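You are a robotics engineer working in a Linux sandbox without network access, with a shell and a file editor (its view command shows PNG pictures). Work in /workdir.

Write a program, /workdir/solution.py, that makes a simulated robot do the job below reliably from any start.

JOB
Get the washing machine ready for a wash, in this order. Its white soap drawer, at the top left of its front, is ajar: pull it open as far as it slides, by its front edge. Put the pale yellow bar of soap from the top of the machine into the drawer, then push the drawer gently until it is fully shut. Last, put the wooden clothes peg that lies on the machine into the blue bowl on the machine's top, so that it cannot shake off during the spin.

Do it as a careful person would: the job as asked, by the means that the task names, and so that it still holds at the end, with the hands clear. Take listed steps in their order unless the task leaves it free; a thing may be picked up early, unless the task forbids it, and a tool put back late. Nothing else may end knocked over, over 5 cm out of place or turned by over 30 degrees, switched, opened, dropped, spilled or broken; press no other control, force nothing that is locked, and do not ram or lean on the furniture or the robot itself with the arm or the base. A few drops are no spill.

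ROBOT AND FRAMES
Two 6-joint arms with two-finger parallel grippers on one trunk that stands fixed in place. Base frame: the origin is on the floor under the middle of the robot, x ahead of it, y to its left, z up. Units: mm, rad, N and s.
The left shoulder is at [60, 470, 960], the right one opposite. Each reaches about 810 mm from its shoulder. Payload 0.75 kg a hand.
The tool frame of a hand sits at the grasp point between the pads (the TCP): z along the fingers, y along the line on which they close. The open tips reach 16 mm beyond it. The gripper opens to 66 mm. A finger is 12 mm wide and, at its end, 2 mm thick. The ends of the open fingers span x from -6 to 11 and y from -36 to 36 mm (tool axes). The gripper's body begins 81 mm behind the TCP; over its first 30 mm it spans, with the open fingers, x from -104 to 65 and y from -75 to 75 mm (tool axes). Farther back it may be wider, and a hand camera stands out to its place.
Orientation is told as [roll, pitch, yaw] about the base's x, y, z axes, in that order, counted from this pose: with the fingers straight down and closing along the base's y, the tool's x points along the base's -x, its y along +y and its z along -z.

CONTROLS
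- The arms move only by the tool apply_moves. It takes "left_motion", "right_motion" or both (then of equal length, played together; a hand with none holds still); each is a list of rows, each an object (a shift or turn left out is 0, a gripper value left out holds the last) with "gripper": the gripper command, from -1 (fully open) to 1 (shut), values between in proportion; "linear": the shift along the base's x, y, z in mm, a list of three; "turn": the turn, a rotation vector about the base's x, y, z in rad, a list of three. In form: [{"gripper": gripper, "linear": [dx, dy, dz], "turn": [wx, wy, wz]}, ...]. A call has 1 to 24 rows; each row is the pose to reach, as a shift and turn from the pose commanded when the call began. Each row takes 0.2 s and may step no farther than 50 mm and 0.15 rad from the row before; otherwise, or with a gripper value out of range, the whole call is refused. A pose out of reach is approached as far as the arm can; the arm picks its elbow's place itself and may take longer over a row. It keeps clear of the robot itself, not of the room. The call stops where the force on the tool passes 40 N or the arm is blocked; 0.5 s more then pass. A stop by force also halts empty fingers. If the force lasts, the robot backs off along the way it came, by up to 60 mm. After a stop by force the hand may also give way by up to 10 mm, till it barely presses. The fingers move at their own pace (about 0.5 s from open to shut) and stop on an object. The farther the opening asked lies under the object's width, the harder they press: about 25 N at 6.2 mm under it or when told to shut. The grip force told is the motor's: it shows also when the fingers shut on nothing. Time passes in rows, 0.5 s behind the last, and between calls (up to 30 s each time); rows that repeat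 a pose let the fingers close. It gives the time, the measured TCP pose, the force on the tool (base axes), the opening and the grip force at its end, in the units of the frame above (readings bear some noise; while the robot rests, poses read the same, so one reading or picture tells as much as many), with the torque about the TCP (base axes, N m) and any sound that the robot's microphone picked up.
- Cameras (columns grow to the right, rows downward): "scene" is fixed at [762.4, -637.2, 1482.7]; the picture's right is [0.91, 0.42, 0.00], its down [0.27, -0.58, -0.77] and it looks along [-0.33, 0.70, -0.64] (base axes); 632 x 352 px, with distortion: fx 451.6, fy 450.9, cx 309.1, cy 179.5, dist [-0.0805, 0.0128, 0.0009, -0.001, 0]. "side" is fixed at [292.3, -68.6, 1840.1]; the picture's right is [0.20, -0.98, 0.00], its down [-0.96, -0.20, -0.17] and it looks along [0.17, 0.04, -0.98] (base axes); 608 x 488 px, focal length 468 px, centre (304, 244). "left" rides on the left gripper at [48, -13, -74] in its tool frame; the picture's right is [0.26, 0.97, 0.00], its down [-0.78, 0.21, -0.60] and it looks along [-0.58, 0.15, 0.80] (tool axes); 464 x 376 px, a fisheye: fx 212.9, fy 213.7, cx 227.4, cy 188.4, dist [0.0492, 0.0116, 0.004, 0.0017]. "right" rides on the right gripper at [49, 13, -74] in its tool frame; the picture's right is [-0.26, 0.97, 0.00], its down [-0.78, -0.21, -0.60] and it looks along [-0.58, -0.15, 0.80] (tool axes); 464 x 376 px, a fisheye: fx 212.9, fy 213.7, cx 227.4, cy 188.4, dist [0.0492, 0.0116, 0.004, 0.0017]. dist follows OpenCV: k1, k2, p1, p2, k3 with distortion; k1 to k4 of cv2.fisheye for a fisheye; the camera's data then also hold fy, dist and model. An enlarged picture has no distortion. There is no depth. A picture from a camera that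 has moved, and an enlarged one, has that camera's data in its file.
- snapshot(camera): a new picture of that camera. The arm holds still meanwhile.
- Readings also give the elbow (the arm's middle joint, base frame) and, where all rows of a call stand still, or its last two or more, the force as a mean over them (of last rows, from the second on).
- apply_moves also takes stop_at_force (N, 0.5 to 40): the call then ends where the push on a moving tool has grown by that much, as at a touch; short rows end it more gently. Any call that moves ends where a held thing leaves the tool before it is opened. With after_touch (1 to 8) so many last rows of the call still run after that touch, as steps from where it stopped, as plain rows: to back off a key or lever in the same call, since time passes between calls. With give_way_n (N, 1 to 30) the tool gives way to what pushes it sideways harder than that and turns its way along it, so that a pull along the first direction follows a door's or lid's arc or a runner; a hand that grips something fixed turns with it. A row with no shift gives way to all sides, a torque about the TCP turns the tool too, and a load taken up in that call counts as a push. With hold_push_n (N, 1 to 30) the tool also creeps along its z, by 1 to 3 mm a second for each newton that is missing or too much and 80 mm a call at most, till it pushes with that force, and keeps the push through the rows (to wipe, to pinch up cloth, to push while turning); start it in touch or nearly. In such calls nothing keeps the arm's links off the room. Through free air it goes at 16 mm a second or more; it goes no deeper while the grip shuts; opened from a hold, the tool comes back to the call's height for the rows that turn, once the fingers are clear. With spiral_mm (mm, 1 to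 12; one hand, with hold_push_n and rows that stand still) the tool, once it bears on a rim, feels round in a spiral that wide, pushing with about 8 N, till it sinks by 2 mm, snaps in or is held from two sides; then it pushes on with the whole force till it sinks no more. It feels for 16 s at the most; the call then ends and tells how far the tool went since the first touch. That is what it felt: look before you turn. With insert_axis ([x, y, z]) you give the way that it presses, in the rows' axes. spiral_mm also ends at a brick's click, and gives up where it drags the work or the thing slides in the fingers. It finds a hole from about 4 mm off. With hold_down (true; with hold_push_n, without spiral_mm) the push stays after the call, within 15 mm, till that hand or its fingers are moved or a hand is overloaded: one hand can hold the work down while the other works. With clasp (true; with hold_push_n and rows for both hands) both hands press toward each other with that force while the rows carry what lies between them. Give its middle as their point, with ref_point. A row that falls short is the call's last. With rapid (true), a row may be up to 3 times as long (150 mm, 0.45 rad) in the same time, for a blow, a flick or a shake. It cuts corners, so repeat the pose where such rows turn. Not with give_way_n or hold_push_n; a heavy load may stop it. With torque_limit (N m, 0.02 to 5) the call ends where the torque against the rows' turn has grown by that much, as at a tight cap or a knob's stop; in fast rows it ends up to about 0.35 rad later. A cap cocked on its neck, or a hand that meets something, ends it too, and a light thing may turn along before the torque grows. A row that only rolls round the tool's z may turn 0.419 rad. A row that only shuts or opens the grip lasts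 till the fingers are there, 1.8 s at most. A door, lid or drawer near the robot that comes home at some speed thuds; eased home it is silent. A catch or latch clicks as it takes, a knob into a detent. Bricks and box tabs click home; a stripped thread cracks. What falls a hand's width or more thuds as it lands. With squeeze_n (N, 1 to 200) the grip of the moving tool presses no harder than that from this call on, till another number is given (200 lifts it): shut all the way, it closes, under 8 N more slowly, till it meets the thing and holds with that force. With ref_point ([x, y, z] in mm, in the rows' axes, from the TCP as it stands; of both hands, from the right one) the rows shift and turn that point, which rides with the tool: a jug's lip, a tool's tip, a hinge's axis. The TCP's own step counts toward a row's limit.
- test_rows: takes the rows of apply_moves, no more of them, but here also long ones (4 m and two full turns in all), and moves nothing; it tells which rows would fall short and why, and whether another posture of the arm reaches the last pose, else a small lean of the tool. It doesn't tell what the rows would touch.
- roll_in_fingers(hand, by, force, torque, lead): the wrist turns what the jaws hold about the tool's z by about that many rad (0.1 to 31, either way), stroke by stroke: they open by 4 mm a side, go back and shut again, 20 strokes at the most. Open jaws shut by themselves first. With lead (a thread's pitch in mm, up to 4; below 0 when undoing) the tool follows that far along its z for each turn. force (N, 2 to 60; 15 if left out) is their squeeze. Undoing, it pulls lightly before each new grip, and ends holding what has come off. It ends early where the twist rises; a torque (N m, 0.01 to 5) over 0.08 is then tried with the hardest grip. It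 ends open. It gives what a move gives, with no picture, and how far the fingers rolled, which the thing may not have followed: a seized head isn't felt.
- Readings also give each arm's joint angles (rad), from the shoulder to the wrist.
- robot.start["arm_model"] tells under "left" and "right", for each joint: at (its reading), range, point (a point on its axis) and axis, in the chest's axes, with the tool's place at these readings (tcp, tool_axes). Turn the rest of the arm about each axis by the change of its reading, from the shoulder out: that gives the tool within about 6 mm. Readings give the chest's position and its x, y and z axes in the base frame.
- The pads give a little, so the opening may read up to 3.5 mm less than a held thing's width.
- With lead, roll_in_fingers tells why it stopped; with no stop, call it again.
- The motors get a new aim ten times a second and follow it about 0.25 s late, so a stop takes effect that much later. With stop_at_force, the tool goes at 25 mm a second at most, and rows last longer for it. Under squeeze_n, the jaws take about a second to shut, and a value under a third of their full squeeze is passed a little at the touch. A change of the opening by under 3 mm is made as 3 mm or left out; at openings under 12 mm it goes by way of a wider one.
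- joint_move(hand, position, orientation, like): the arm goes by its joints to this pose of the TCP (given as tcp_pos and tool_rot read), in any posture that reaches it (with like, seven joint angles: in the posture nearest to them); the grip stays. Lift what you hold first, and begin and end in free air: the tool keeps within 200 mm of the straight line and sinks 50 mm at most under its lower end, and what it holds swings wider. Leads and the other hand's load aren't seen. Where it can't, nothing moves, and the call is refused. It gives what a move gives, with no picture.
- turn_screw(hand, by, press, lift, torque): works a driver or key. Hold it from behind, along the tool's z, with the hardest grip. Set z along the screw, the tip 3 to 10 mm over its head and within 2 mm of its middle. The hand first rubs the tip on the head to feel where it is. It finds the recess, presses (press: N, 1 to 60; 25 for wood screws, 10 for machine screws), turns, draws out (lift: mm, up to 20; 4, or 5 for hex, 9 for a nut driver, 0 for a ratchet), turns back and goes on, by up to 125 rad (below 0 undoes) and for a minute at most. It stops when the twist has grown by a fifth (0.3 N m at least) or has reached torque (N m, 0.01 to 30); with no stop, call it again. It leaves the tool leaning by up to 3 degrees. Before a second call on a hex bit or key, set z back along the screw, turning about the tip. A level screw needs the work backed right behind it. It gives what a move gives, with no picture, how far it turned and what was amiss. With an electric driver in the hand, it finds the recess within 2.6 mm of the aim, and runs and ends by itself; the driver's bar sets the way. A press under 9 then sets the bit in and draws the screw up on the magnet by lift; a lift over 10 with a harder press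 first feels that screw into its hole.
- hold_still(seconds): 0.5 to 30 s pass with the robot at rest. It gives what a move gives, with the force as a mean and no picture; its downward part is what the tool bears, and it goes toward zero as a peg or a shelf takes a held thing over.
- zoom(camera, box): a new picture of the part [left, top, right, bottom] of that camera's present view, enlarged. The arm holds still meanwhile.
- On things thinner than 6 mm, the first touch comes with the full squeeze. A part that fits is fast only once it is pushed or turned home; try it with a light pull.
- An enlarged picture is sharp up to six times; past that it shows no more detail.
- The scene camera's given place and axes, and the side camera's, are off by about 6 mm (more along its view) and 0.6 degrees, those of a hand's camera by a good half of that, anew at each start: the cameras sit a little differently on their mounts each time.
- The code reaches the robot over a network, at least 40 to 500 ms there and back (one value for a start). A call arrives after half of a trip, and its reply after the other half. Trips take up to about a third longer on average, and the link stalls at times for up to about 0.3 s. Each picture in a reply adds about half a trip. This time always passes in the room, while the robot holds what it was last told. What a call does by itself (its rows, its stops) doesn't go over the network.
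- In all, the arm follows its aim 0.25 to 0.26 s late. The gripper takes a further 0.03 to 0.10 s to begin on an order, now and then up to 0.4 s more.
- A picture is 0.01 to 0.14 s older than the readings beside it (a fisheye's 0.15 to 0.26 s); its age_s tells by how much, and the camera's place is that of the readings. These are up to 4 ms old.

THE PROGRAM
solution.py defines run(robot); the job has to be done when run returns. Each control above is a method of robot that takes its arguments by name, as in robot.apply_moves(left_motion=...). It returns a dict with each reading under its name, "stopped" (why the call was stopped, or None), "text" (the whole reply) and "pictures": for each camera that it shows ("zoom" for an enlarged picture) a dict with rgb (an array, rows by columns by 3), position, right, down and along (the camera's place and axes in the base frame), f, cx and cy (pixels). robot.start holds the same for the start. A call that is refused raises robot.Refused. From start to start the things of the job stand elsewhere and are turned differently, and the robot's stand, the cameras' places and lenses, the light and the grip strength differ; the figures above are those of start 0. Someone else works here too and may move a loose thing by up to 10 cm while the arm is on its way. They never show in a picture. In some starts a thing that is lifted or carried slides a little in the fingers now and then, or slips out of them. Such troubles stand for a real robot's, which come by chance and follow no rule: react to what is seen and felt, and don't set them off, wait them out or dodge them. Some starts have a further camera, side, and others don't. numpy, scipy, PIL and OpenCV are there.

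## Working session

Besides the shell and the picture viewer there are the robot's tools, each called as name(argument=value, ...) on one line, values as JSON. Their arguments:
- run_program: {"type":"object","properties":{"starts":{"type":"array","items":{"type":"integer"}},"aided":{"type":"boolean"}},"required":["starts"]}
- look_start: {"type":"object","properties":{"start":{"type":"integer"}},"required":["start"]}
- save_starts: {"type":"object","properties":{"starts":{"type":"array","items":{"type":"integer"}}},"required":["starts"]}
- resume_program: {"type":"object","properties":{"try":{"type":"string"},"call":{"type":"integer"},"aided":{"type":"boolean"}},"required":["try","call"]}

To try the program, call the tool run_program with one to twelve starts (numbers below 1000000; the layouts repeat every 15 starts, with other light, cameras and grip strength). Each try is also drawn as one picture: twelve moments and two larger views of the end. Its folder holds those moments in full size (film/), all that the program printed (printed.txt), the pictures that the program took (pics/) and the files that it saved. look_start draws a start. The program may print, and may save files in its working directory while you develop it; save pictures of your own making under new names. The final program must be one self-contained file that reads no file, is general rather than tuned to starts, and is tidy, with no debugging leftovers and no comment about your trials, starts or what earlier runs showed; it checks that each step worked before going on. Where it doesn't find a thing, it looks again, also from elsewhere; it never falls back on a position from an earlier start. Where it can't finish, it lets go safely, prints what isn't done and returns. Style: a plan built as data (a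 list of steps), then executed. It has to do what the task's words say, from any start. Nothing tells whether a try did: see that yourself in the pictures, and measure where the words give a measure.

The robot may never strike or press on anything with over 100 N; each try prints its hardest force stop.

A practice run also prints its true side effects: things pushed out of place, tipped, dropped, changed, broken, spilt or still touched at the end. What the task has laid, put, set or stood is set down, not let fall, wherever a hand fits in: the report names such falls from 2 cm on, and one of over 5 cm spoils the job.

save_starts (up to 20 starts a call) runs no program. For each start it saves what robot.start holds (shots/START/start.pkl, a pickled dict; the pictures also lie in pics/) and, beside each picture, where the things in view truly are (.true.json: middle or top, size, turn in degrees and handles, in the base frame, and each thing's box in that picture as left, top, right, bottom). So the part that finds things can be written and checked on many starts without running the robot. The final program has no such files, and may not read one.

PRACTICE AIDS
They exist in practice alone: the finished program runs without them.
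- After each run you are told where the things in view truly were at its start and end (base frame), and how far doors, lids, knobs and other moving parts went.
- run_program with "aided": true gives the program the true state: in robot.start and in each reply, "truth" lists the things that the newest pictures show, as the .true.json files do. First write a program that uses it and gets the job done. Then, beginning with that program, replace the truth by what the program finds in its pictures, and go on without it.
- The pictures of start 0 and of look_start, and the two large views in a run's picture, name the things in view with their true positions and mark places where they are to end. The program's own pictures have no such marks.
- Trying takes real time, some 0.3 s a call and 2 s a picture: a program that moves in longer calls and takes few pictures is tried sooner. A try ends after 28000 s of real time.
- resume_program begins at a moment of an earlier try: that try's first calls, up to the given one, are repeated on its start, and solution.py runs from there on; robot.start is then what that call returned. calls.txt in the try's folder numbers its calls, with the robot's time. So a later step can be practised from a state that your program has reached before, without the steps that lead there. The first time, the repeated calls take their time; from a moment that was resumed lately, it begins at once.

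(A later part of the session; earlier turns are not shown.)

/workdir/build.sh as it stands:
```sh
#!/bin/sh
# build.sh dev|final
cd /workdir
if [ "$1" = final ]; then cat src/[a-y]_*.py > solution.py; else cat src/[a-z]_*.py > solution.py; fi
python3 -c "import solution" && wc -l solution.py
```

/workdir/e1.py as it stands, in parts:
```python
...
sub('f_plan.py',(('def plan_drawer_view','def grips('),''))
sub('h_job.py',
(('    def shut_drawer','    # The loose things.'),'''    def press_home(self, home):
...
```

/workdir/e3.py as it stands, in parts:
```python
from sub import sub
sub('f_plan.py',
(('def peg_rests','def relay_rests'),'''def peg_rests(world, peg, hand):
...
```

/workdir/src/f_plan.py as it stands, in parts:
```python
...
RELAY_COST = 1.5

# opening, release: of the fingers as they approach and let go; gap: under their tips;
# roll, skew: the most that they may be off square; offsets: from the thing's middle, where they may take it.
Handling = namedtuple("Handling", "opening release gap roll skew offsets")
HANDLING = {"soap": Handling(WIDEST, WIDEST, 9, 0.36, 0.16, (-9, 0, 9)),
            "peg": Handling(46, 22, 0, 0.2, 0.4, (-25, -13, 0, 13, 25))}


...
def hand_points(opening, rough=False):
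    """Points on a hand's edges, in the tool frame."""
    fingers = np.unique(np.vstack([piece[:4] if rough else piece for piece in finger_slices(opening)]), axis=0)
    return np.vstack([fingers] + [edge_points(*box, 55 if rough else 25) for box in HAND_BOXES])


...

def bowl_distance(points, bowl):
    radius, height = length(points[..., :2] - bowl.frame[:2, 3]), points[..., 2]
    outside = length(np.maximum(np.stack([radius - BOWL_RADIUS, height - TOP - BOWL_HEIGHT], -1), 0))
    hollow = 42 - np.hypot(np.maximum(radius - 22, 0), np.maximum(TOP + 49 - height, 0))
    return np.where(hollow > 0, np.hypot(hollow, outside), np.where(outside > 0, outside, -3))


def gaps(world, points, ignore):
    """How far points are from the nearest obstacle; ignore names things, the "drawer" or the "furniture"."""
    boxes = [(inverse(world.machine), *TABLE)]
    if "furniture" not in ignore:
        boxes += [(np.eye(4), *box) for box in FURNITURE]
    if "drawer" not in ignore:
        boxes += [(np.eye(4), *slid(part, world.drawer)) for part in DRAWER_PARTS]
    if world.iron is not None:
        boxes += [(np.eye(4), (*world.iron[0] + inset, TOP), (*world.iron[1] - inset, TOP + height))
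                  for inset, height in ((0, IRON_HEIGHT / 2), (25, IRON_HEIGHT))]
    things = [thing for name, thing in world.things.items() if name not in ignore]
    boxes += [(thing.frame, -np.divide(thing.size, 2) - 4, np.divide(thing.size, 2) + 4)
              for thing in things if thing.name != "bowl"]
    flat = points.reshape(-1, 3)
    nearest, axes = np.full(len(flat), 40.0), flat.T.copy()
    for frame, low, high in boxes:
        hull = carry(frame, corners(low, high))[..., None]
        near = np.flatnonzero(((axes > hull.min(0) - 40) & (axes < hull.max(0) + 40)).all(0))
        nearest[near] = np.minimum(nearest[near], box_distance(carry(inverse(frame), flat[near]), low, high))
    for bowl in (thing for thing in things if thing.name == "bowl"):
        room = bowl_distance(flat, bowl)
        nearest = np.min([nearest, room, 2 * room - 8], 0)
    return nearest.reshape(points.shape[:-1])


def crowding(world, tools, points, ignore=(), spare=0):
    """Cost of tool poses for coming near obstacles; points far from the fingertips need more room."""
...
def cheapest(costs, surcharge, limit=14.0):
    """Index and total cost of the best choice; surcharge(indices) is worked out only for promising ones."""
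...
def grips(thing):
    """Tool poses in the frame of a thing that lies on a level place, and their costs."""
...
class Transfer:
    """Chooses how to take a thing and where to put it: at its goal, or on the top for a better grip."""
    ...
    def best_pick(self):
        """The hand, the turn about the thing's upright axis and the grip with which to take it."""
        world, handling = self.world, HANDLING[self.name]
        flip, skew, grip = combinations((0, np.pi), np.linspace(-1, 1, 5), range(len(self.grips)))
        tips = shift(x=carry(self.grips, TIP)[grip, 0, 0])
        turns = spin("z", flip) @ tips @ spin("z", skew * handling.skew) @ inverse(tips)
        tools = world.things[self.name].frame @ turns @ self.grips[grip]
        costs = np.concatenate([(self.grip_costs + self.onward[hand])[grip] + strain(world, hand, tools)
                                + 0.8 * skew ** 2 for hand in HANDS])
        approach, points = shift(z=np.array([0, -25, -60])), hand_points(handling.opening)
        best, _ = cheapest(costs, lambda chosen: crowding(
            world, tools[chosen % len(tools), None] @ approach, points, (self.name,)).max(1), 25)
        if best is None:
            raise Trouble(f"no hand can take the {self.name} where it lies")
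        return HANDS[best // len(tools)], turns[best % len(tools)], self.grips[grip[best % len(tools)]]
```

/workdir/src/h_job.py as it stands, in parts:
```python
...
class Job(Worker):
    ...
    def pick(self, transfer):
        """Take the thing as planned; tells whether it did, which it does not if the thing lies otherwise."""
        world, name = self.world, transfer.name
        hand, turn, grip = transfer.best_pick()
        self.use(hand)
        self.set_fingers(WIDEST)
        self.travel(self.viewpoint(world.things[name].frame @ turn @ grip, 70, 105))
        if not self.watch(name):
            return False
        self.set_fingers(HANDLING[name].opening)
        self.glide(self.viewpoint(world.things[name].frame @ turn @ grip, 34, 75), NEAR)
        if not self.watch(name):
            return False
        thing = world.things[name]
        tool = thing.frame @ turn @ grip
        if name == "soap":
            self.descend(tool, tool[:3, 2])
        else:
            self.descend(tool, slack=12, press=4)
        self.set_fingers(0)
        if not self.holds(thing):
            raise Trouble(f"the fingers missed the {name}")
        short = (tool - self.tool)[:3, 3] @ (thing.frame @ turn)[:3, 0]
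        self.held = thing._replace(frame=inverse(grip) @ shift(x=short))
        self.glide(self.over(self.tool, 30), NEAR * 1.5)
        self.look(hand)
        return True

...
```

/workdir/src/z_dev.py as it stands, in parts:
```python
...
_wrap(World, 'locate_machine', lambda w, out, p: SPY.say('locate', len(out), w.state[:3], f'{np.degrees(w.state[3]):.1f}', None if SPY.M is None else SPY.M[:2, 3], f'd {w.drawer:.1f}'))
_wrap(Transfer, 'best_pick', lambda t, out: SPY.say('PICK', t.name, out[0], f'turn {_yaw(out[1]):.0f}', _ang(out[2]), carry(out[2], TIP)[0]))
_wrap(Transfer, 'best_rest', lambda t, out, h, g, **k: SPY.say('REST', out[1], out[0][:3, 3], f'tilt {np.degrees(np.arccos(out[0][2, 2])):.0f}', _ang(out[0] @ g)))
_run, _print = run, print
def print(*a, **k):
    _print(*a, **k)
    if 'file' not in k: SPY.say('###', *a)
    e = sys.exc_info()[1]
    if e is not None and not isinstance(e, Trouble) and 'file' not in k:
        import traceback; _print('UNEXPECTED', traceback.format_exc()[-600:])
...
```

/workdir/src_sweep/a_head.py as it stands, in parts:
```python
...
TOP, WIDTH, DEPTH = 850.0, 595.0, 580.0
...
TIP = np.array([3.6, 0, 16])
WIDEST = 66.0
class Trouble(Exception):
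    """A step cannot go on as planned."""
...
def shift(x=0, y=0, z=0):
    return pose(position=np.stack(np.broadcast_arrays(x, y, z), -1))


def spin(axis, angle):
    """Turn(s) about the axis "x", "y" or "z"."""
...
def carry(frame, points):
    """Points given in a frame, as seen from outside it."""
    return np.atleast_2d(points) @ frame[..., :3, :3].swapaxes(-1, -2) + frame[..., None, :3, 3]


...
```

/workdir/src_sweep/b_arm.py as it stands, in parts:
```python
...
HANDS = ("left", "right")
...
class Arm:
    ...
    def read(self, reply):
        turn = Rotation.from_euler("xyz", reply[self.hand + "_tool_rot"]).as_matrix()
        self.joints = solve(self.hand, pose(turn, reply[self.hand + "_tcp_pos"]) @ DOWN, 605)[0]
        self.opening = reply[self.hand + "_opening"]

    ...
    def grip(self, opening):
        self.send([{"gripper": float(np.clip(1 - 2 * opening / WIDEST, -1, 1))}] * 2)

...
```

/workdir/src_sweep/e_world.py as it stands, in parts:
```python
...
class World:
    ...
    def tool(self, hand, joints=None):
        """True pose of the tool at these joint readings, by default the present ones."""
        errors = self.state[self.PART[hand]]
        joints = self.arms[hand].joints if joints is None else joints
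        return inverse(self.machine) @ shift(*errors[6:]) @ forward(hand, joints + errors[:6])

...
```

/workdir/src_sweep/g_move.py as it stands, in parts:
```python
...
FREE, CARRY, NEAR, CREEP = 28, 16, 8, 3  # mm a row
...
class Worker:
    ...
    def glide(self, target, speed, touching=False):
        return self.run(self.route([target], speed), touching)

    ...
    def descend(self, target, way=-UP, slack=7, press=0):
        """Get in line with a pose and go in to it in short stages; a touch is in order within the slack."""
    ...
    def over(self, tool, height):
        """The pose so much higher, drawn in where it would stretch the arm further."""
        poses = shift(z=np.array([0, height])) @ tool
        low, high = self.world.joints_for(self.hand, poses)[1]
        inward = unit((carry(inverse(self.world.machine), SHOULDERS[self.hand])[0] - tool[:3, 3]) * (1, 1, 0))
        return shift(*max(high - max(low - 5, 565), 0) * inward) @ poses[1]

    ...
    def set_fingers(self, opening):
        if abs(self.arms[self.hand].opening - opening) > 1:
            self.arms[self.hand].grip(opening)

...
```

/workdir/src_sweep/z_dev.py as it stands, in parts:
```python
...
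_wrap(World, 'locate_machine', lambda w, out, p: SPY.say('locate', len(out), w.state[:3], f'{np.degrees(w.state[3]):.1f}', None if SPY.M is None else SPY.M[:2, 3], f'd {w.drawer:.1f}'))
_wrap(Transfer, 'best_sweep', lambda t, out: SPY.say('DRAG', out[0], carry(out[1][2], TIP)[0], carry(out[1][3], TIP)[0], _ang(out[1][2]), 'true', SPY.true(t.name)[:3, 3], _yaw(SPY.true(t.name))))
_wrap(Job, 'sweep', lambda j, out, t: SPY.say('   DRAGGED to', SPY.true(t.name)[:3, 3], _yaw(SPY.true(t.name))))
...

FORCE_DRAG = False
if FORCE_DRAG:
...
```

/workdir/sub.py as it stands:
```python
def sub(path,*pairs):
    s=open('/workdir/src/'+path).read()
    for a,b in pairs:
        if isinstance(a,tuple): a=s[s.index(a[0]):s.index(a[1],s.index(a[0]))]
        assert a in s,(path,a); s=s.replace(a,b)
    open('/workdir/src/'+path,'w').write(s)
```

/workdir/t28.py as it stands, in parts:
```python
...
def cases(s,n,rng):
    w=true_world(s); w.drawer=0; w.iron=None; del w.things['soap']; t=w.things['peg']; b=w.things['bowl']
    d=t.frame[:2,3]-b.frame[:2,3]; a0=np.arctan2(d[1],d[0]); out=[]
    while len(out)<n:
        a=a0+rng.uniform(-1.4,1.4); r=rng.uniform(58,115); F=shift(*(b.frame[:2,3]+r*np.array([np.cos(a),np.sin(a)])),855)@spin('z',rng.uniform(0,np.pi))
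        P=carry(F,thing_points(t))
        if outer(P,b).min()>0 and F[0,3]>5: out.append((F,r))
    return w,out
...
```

```bash
cd /workdir; for s in 72 222 12 87; do echo == $s; ./dv 040_start$s 24 400 | grep "PICK\|REST\|###\|held\|STOP" | cut -c1-110; done
```

```text
== 72
[25] ### done: push the drawer shut
[25] PICK peg left turn -169 y0.00 l1.05 r0.00 [-25. 0. -0.7]
[38] held y0.00 l1.05 r0.00 [-24.2 0. -0.7] err [-1.6 -3.6 0.7] -0 tilt 1
[38] REST False [70. -45. 855.] tilt 0 y-0.39 l1.05 r-0.00
[40] held y0.00 l1.05 r0.00 [-24.2 0. -0.7] err [-2.3 -1.6 0.2] 1 tilt 1
[40] REST False [70. -45. 855.] tilt 0 y-0.39 l1.05 r-0.00
[46] PICK peg right turn 0 y0.00 l1.05 r0.00 [-25. 0. -0.7]
[61] held y0.00 l1.05 r0.00 [-23.5 0. -0.7] err [-6. 5.4 -5.4] 0 tilt 2
[61] REST True [126.6 -359.5 882.3] tilt 10 y-0.23 l0.87 r-0.00
[64] held y0.00 l1.05 r0.00 [-23.5 0. -0.7] err [-3.6 4.1 4.4] 1 tilt 15
[64] REST True [131.5 -356.4 882.3] tilt 10 y-0.22 l0.87 r0.00
[72] ### done: put the peg into the bowl
== 222
[26] ### done: push the drawer shut
[26] PICK peg right turn -169 y0.00 l1.05 r0.00 [-25. 0. -0.7]
[39] held y0.00 l1.05 r0.00 [-23.5 0. -0.7] err [-3.8 0.5 -0.9] 1 tilt 1
[39] REST True [127.6 -357. 882.3] tilt 10 y-0.21 l0.87 r-0.00
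[42] held y0.00 l1.05 r0.00 [-23.5 0. -0.7] err [-2.6 -0.2 0.1] 1 tilt 10
[42] REST True [129. -359.8 882.3] tilt 10 y-0.22 l0.87 r0.00
[49] ### done: put the peg into the bowl
== 12
[26] ### done: push the drawer shut
[26] PICK peg right turn -169 y0.00 l1.05 r0.00 [-25. 0. -0.7]
[39] held y0.00 l1.05 r0.00 [-25. 0. -0.7] err [-3.5 -0.7 0.8] -0 tilt 0
[39] REST True [126.8 -360.5 879.] tilt 14 y-0.22 l0.81 r-0.00
[42] held y0.00 l1.05 r0.00 [-25. 0. -0.7] err [-1.5 0.6 1.4] -1 tilt 14
[42] REST True [129.4 -358.8 879.] tilt 14 y-0.21 l0.81 r-0.00
[48] STOP  2 (right hand): the force on the tool passed its limit at 40 N (the readings are from after the sto
[49] ### done: put the peg into the bowl
== 87
[24] ### done: push the drawer shut
[24] PICK peg right turn -169 y0.00 l1.05 r0.00 [-25. 0. -0.7]
[36] held y0.00 l1.05 r0.00 [-22.1 0. -0.7] err [-4.4 -1.1 -0.4] -1 tilt 1
[36] REST False [70. -45. 855.] tilt 0 y-0.39 l1.05 r-0.00
[38] held y0.00 l1.05 r0.00 [-22.1 0. -0.7] err [-6.4 0.7 -1.3] 0 tilt 1
[38] REST False [70. -45. 855.] tilt 0 y-0.39 l1.05 r-0.00
[45] PICK peg right turn 0 y0.00 l1.05 r0.00 [-25. 0. -0.7]
[58] held y0.00 l1.05 r0.00 [-24.5 0. -0.7] err [-6.3 2. -1.6] 1 tilt 0
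[58] REST True [126.5 -359.5 879.] tilt 14 y-0.22 l0.81 r-0.00
[61] held y0.00 l1.05 r0.00 [-24.5 0. -0.7] err [-2.9 1.1 1.5] 0 tilt 15
[61] REST True [127.8 -358.7 879.] tilt 14 y-0.22 l0.81 r0.00
[69] ### done: put the peg into the bowl
```

```bash
cd /workdir; cp src_v1/z_dev.py src/z_dev.py; python3 - <<'EOF'
from sub import sub
import os; os.chdir('/workdir')
print(open('sub.py').read())
sub('f_plan.py',
('''def bowl_distance(points, bowl):
''','''def bowl_distance(points, bowl, undercut):
    """How far points are from the bowl; without undercut, its outside counts as an upright wall."""
'''),
('''    hollow = 42 - np.hypot(''','''    if undercut:
        outside = np.maximum(outside, np.hypot(np.maximum(radius - 27, 0), np.maximum(TOP + 43 - height, 0)) - 43)
    hollow = 42 - np.hypot('''),
('''ignore names things, the "drawer" or the "furniture"."""''','''ignore names things, "drawer", "furniture" or "overhang"."""'''),
('room = bowl_distance(flat, bowl)','room = bowl_distance(flat, bowl, "overhang" in ignore)'),
('''        """The hand, the turn about the thing's upright axis and the grip with which to take it."""
''','''        """How to take the thing: if there is no other way, with narrower fingers and from under the bowl's rim."""
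'''),
(('''        approach, points = shift(z=np.array([0, -25, -60]))''','''self.grips[grip[best % len(tools)]]
'''),'''        approaches = tools[:, None] @ shift(z=np.array([0, -25, -60]))
        for opening, cramped in ((handling.opening, False), (handling.narrow, True)):
            points, ignore = hand_points(opening), (self.name, "overhang") if cramped else (self.name,)
            best, _ = cheapest(costs, lambda chosen: crowding(
                world, approaches[chosen % len(tools)], points, ignore).max(1), 25)
            if best is not None:
                hand, best = divmod(best, len(tools))
                return Pick(HANDS[hand], turns[best], self.grips[grip[best]], opening, cramped)
        raise Trouble(f"no hand can take the {self.name} where it lies")
'''),
('''# opening, release: of the fingers as they approach and let go; gap: under their tips;
''','''# opening, narrow, release: of the fingers as they approach, do so in a cramped place, and let go; gap: under their tips;
'''),
('"opening release gap','"opening narrow release gap'),
('Handling(WIDEST, WIDEST, 9,','Handling(WIDEST, WIDEST, WIDEST, 9,'),
('''Handling(46, 22, 0, 0.2, 0.4, (-25, -13, 0, 13, 25))}
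''','''Handling(46, 30, 22, 0, 0.2, 0.4, (-25, -13, 0, 13, 25))}

# turn: of the hand about the thing's upright axis; grip: the tool's pose in the thing's frame.
Pick = namedtuple("Pick", "hand turn grip opening cramped")
'''))
EOF
diff src_v1/f_plan.py src/f_plan.py
```

```text
def sub(path,*pairs):
    s=open('/workdir/src/'+path).read()
    for a,b in pairs:
        if isinstance(a,tuple): a=s[s.index(a[0]):s.index(a[1],s.index(a[0]))]
        assert a in s,(path,a); s=s.replace(a,b)
    open('/workdir/src/'+path,'w').write(s)

14c14
< # opening, release: of the fingers as they approach and let go; gap: under their tips;
---
> # opening, narrow, release: of the fingers as they approach, do so in a cramped place, and let go; gap: under their tips;
16,18c16,21
< Handling = namedtuple("Handling", "opening release gap roll skew offsets")
< HANDLING = {"soap": Handling(WIDEST, WIDEST, 9, 0.36, 0.16, (-9, 0, 9)),
<             "peg": Handling(46, 22, 0, 0.2, 0.4, (-25, -13, 0, 13, 25))}
---
> Handling = namedtuple("Handling", "opening narrow release gap roll skew offsets")
> HANDLING = {"soap": Handling(WIDEST, WIDEST, WIDEST, 9, 0.36, 0.16, (-9, 0, 9)),
>             "peg": Handling(46, 30, 22, 0, 0.2, 0.4, (-25, -13, 0, 13, 25))}
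> 
> # turn: of the hand about the thing's upright axis; grip: the tool's pose in the thing's frame.
> Pick = namedtuple("Pick", "hand turn grip opening cramped")
53c56,57
< def bowl_distance(points, bowl):
---
> def bowl_distance(points, bowl, undercut):
>     """How far points are from the bowl; without undercut, its outside counts as an upright wall."""
55a60,61
>     if undercut:
>         outside = np.maximum(outside, np.hypot(np.maximum(radius - 27, 0), np.maximum(TOP + 43 - height, 0)) - 43)
61c67
<     """How far points are from the nearest obstacle; ignore names things, the "drawer" or the "furniture"."""
---
>     """How far points are from the nearest obstacle; ignore names things, "drawer", "furniture" or "overhang"."""
80c86
<         room = bowl_distance(flat, bowl)
---
>         room = bowl_distance(flat, bowl, "overhang" in ignore)
256c262
<         """The hand, the turn about the thing's upright axis and the grip with which to take it."""
---
>         """How to take the thing: if there is no other way, with narrower fingers and from under the bowl's rim."""
264,269c270,279
<         approach, points = shift(z=np.array([0, -25, -60])), hand_points(handling.opening)
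<         best, _ = cheapest(costs, lambda chosen: crowding(
<             world, tools[chosen % len(tools), None] @ approach, points, (self.name,)).max(1), 25)
<         if best is None:
<             raise Trouble(f"no hand can take the {self.name} where it lies")
<         return HANDS[best // len(tools)], turns[best % len(tools)], self.grips[grip[best % len(tools)]]
---
>         approaches = tools[:, None] @ shift(z=np.array([0, -25, -60]))
>         for opening, cramped in ((handling.opening, False), (handling.narrow, True)):
>             points, ignore = hand_points(opening), (self.name, "overhang") if cramped else (self.name,)
>             best, _ = cheapest(costs, lambda chosen: crowding(
>                 world, approaches[chosen % len(tools)], points, ignore).max(1), 25)
>             if best is not None:
>                 hand, best = divmod(best, len(tools))
>                 return Pick(HANDS[hand], turns[best], self.grips[grip[best]], opening, cramped)
>         raise Trouble(f"no hand can take the {self.name} where it lies")
> self.grips[grip[best % len(tools)]]
```

```bash
cd /workdir; python3 - <<'EOF'
from sub import sub
sub('f_plan.py',('''where it lies")
self.grips[grip[best % len(tools)]]
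''','''where it lies")
'''),
('''# opening, narrow, release: of the fingers as they approach, do so in a cramped place, and let go; gap: under their tips;
# roll, skew: the most that they may be off square; offsets: from the thing's middle, where they may take it.
''','''# opening, narrow: of the fingers as they approach, in the open and in a cramped place; release: as they let go;
# gap: under their tips; roll, skew: the most that they may be off square;
# offsets: from the thing's middle, where they may take it.
'''))
sub('h_job.py',('hand, turn, grip = transfer.best_pick()','hand, turn, grip, opening, cramped = transfer.best_pick()'),
('self.set_fingers(HANDLING[name].opening)','self.set_fingers(opening)'),
('''        else:
            self.descend(tool, slack=12, press=4)
''','''        else:
            if cramped:
                self.descend(shift(z=5) @ tool, tool[:3, 2])
            self.descend(tool, slack=12, press=4)
'''),
('''        self.glide(self.over(self.tool, 30), NEAR * 1.5)
''','''        self.glide(shift(z=5) @ self.tool @ shift(z=-45) if cramped else self.over(self.tool, 30), NEAR * 1.5)
'''))
EOF
cat > t31.py <<'EOF'
exec(open('t28.py').read().split("if __name__=='__main__':\n  rng")[0])
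rng=np.random.default_rng(1); tot={}
for s in map(int,sys.argv[1:]):
    w,cs=cases(s,14,rng); o=''
    if s==12: cs.append((shift(142,-283.6,855)@spin('z',np.radians(-146-45)),76))
    T=Transfer(w,'peg',RELAY_COST)
    for F,r in cs:
        w.things['peg']=w.things['peg']._replace(frame=F)
        try: k='c' if T.best_pick().cramped else '.'
        except Trouble: k='X'
        o+=k; tot[k]=tot.get(k,0)+1
    print(s,o,flush=True)
print(tot)
EOF
(python3 t31.py 0 1 2 3 4 5 6 7 > o1.txt & python3 t31.py 8 9 10 11 12 13 14 > o2.txt; wait); cat o1.txt o2.txt
```

```text
0 ....c..X.X...c
1 .X.XX.X.XX...c
2 X..X...X.....X
3 ..........X.XX
4 ....X..X..X...
5 ...Xc.c.....c.
6 ......cX......
7 ..cc.X......X.
{'.': 81, 'c': 9, 'X': 22}
8 ..X.c..X.X..Xc
9 ..cc.X..XX....
10 Xc......c.....
11 .Xc....X..XX.X
12 X....X..X..X..X
13 .X.X..c..X.Xc.
14 ...c........X.
{'.': 66, 'X': 23, 'c': 10}
```

```bash
cd /workdir; python3 - <<'EOF'
from sub import sub
sub('f_plan.py',('Handling(46, 30, 22','Handling(46, 28, 22'),
('''        for opening, cramped in ((handling.opening, False), (handling.narrow, True)):''','''        for opening, cramped, limit in ((handling.opening, False, 25), (handling.narrow, True, 40)):'''),
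('points, ignore).max(1), 25)','points, ignore).max(1), limit)'))
EOF
(python3 t31.py 0 1 2 3 4 5 6 7 > o1.txt & python3 t31.py 8 9 10 11 12 13 14 > o2.txt; wait); cat o1.txt o2.txt
```

```text
0 ....c..X.X...c
1 .X.cX.c.Xc...c
2 X..X...X.....X
3 ..........X.XX
4 ....X..X..X...
5 ...Xc.c.....c.
6 ......cX......
7 ..cc.X......X.
{'.': 81, 'c': 12, 'X': 19}
8 ..X.c..X.X..Xc
9 ..cc.c..XX....
10 Xc......c.....
11 .Xc....X..XX.X
12 X....c..X..X..c
13 .X.X..c..X.Xc.
14 ...c........c.
{'.': 66, 'X': 19, 'c': 14}
```

```bash
cd /workdir; python3 - <<'EOF'
s=open('src_sweep/z_dev.py').read()
s=s[:s.index('FORCE_DRAG = ')]
s='\n'.join(l for l in s.split('\n') if "'best_sweep'" not in l and "'sweep'" not in l)
s=s.replace("carry(out[2], TIP)[0]))\n_wrap(Transfer, 'best_rest'","carry(out[2], TIP)[0], 'CRAMPED' * out.cramped))\n_wrap(Transfer, 'best_rest'")
open('src/z_dev.py','w').write(s)
EOF
grep -n "PICK" src/z_dev.py; ./build.sh dev
```

```text
64:_wrap(Transfer, 'best_pick', lambda t, out: out and SPY.say('PICK', t.name, out[0], f'turn {_yaw(out[1]):.0f}', _ang(out[2]), carry(out[2], TIP)[0], 'CRAMPED' * out.cramped))
1721 solution.py
```

resume_program(try="032_start222", call=110, aided=true)

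```text
start 222: the program ran to its end; ended at 232 s after 12 calls; force stops 0; side effects: peg was dropped, not set down; clothes peg was let fall 9 cm into its place; picture: runs/041_start222/film.png
truly, at the start (base frame, mm): washing machine soap drawer middle [461.0, 44.0, 770.0], slid to 40.0 (shut 0.0, open 200.0); home-made soap bar middle [618.0, 173.0, 867.0], turned 5.0 degrees; clothes peg middle [522.0, -11.0, 855.0], turned -6.0 degrees; bowl middle [692.0, -72.0, 877.0], turned -77.0 degrees; washing machine program dial middle [552.0, -120.0, 776.0], turned to -0.0 degrees (shut 0.0, open 315.0)
truly, at the end (base frame, mm): washing machine soap drawer middle [489.0, 73.0, 770.0], slid to 0.0 (shut 0.0, open 200.0); clothes peg middle [654.0, -6.0, 855.0], turned -146.0 degrees; bowl middle [692.0, -72.0, 877.0], turned -77.0 degrees
truly, parts that move: washing machine soap drawer slides from 0 (shut) to 200 (open) mm: 40 at the start, 0 to 40 on the way, 0 at the end; washing machine program dial turns from 0 (shut) to 315 (open) degrees: -0 at the start, -0 to -0 on the way, -0 at the end; washing machine power button slides from 0 (shut) to 2 (open) mm: -0 at the start, -0 to -0 on the way, -0 at the end; iron heat dial turns from 0 (shut) to 270 (open) degrees: 0 at the start, 0 to 0 on the way, 0 at the end; washing machine start button slides from 0 (shut) to 2 (open) mm: -0 at the start, -0 to -0 on the way, -0 at the end
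~~~~~^^^^^^^^^^^^^^
  File "solution.py", line 1563, in recover
    self.set_fingers(WIDEST)
    ~~~~~~~~~~~~~~~~^^^^^^^^
  File "solution.py", line 1261, in set_fingers
    if abs(self.arms[self.hand].opening - opening) > 1:
           ~~~~~~~~~^^^^^^^^^^^
KeyError: None

put the peg into the bowl: None
UNEXPECTED Traceback (most recent call last):
  File "solution.py", line 1590, in carry_out
    job.recover(*step.things)
    ~~~~~~~~~~~^^^^^^^^^^^^^^
  File "solution.py", line 1563, in recover
    self.set_fingers(WIDEST)
    ~~~~~~~~~~~~~~~~^^^^^^^^
  File "solution.py", line 1261, in set_fingers
    if abs(self.arms[self.hand].opening - opening) > 1:
           ~~~~~~~~~^^^^^^^^^^^
KeyError: None

put the peg into the bowl: None
UNEXPECTED Traceback (most recent call last):
  File "solution.py", line 1590, in carry_out
    job.recover(*step.things)
    ~~~~~~~~~~~^^^^^^^^^^^^^^
  File "solution.py", line 1563, in recover
    self.set_fingers(WIDEST)
    ~~~~~~~~~~~~~~~~^^^^^^^^
  File "solution.py", line 1261, in set_fingers
    if abs(self.arms[self.hand].opening - opening) > 1:
           ~~~~~~~~~^^^^^^^^^^^
KeyError: None

put the peg into the bowl: None
UNEXPECTED Traceback (most recent call last):
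  File "solution.py", line 1590, in carry_out
    job.recover(*step.things)
    ~~~~~~~~~~~^^^^^^^^^^^^^^
  File "solution.py", line 1563, in recover
    self.set_fingers(WIDEST)
    ~~~~~~~~~~~~~~~~^^^^^^^^
  File "solution.py", line 1261, in set_fingers
    if abs(self.arms[self.hand].opening - opening) > 1:
           ~~~~~~~~~^^^^^^^^^^^
KeyError: None

put the peg into the bowl: None
UNEXPECTED Traceback (most recent call last):
  File "solution.py", line 1590, in carry_out
    job.recover(*step.things)
    ~~~~~~~~~~~^^^^^^^^^^^^^^
  File "solution.py", line 1563, in recover
    self.set_fingers(WIDEST)
    ~~~~~~~~~~~~~~~~^^^^^^^^
  File "solution.py", line 1261, in set_fingers
    if abs(self.arms[self.hand].opening - opening) > 1:
           ~~~~~~~~~^^^^^^^^^^^
KeyError: None

put the peg into the bowl: None
UNEXPECTED Traceback (most recent call last):
  File "solution.py", line 1590, in carry_out
    job.recover(*step.things)
    ~~~~~~~~~~~^^^^^^^^^^^^^^
  File "solution.py", line 1563, in recover
    self.set_fingers(WIDEST)
    ~~~~~~~~~~~~~~~~^^^^^^^^
  File "solution.py", line 1261, in set_fingers
    if abs(self.arms[self.hand].opening - opening) > 1:
           ~~~~~~~~~^^^^^^^^^^^
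KeyError: None

NOT done: put the peg into the bowl
```

```bash
cd /workdir; cp -r src src_cramped; cp src_v1/*.py src/; ./build.sh final; md5sum solution.py solution_v1.py
```

```text
1594 solution.py
7085d006fbf76c6d21d88cdac25fe858  solution.py
7085d006fbf76c6d21d88cdac25fe858  solution_v1.py
```

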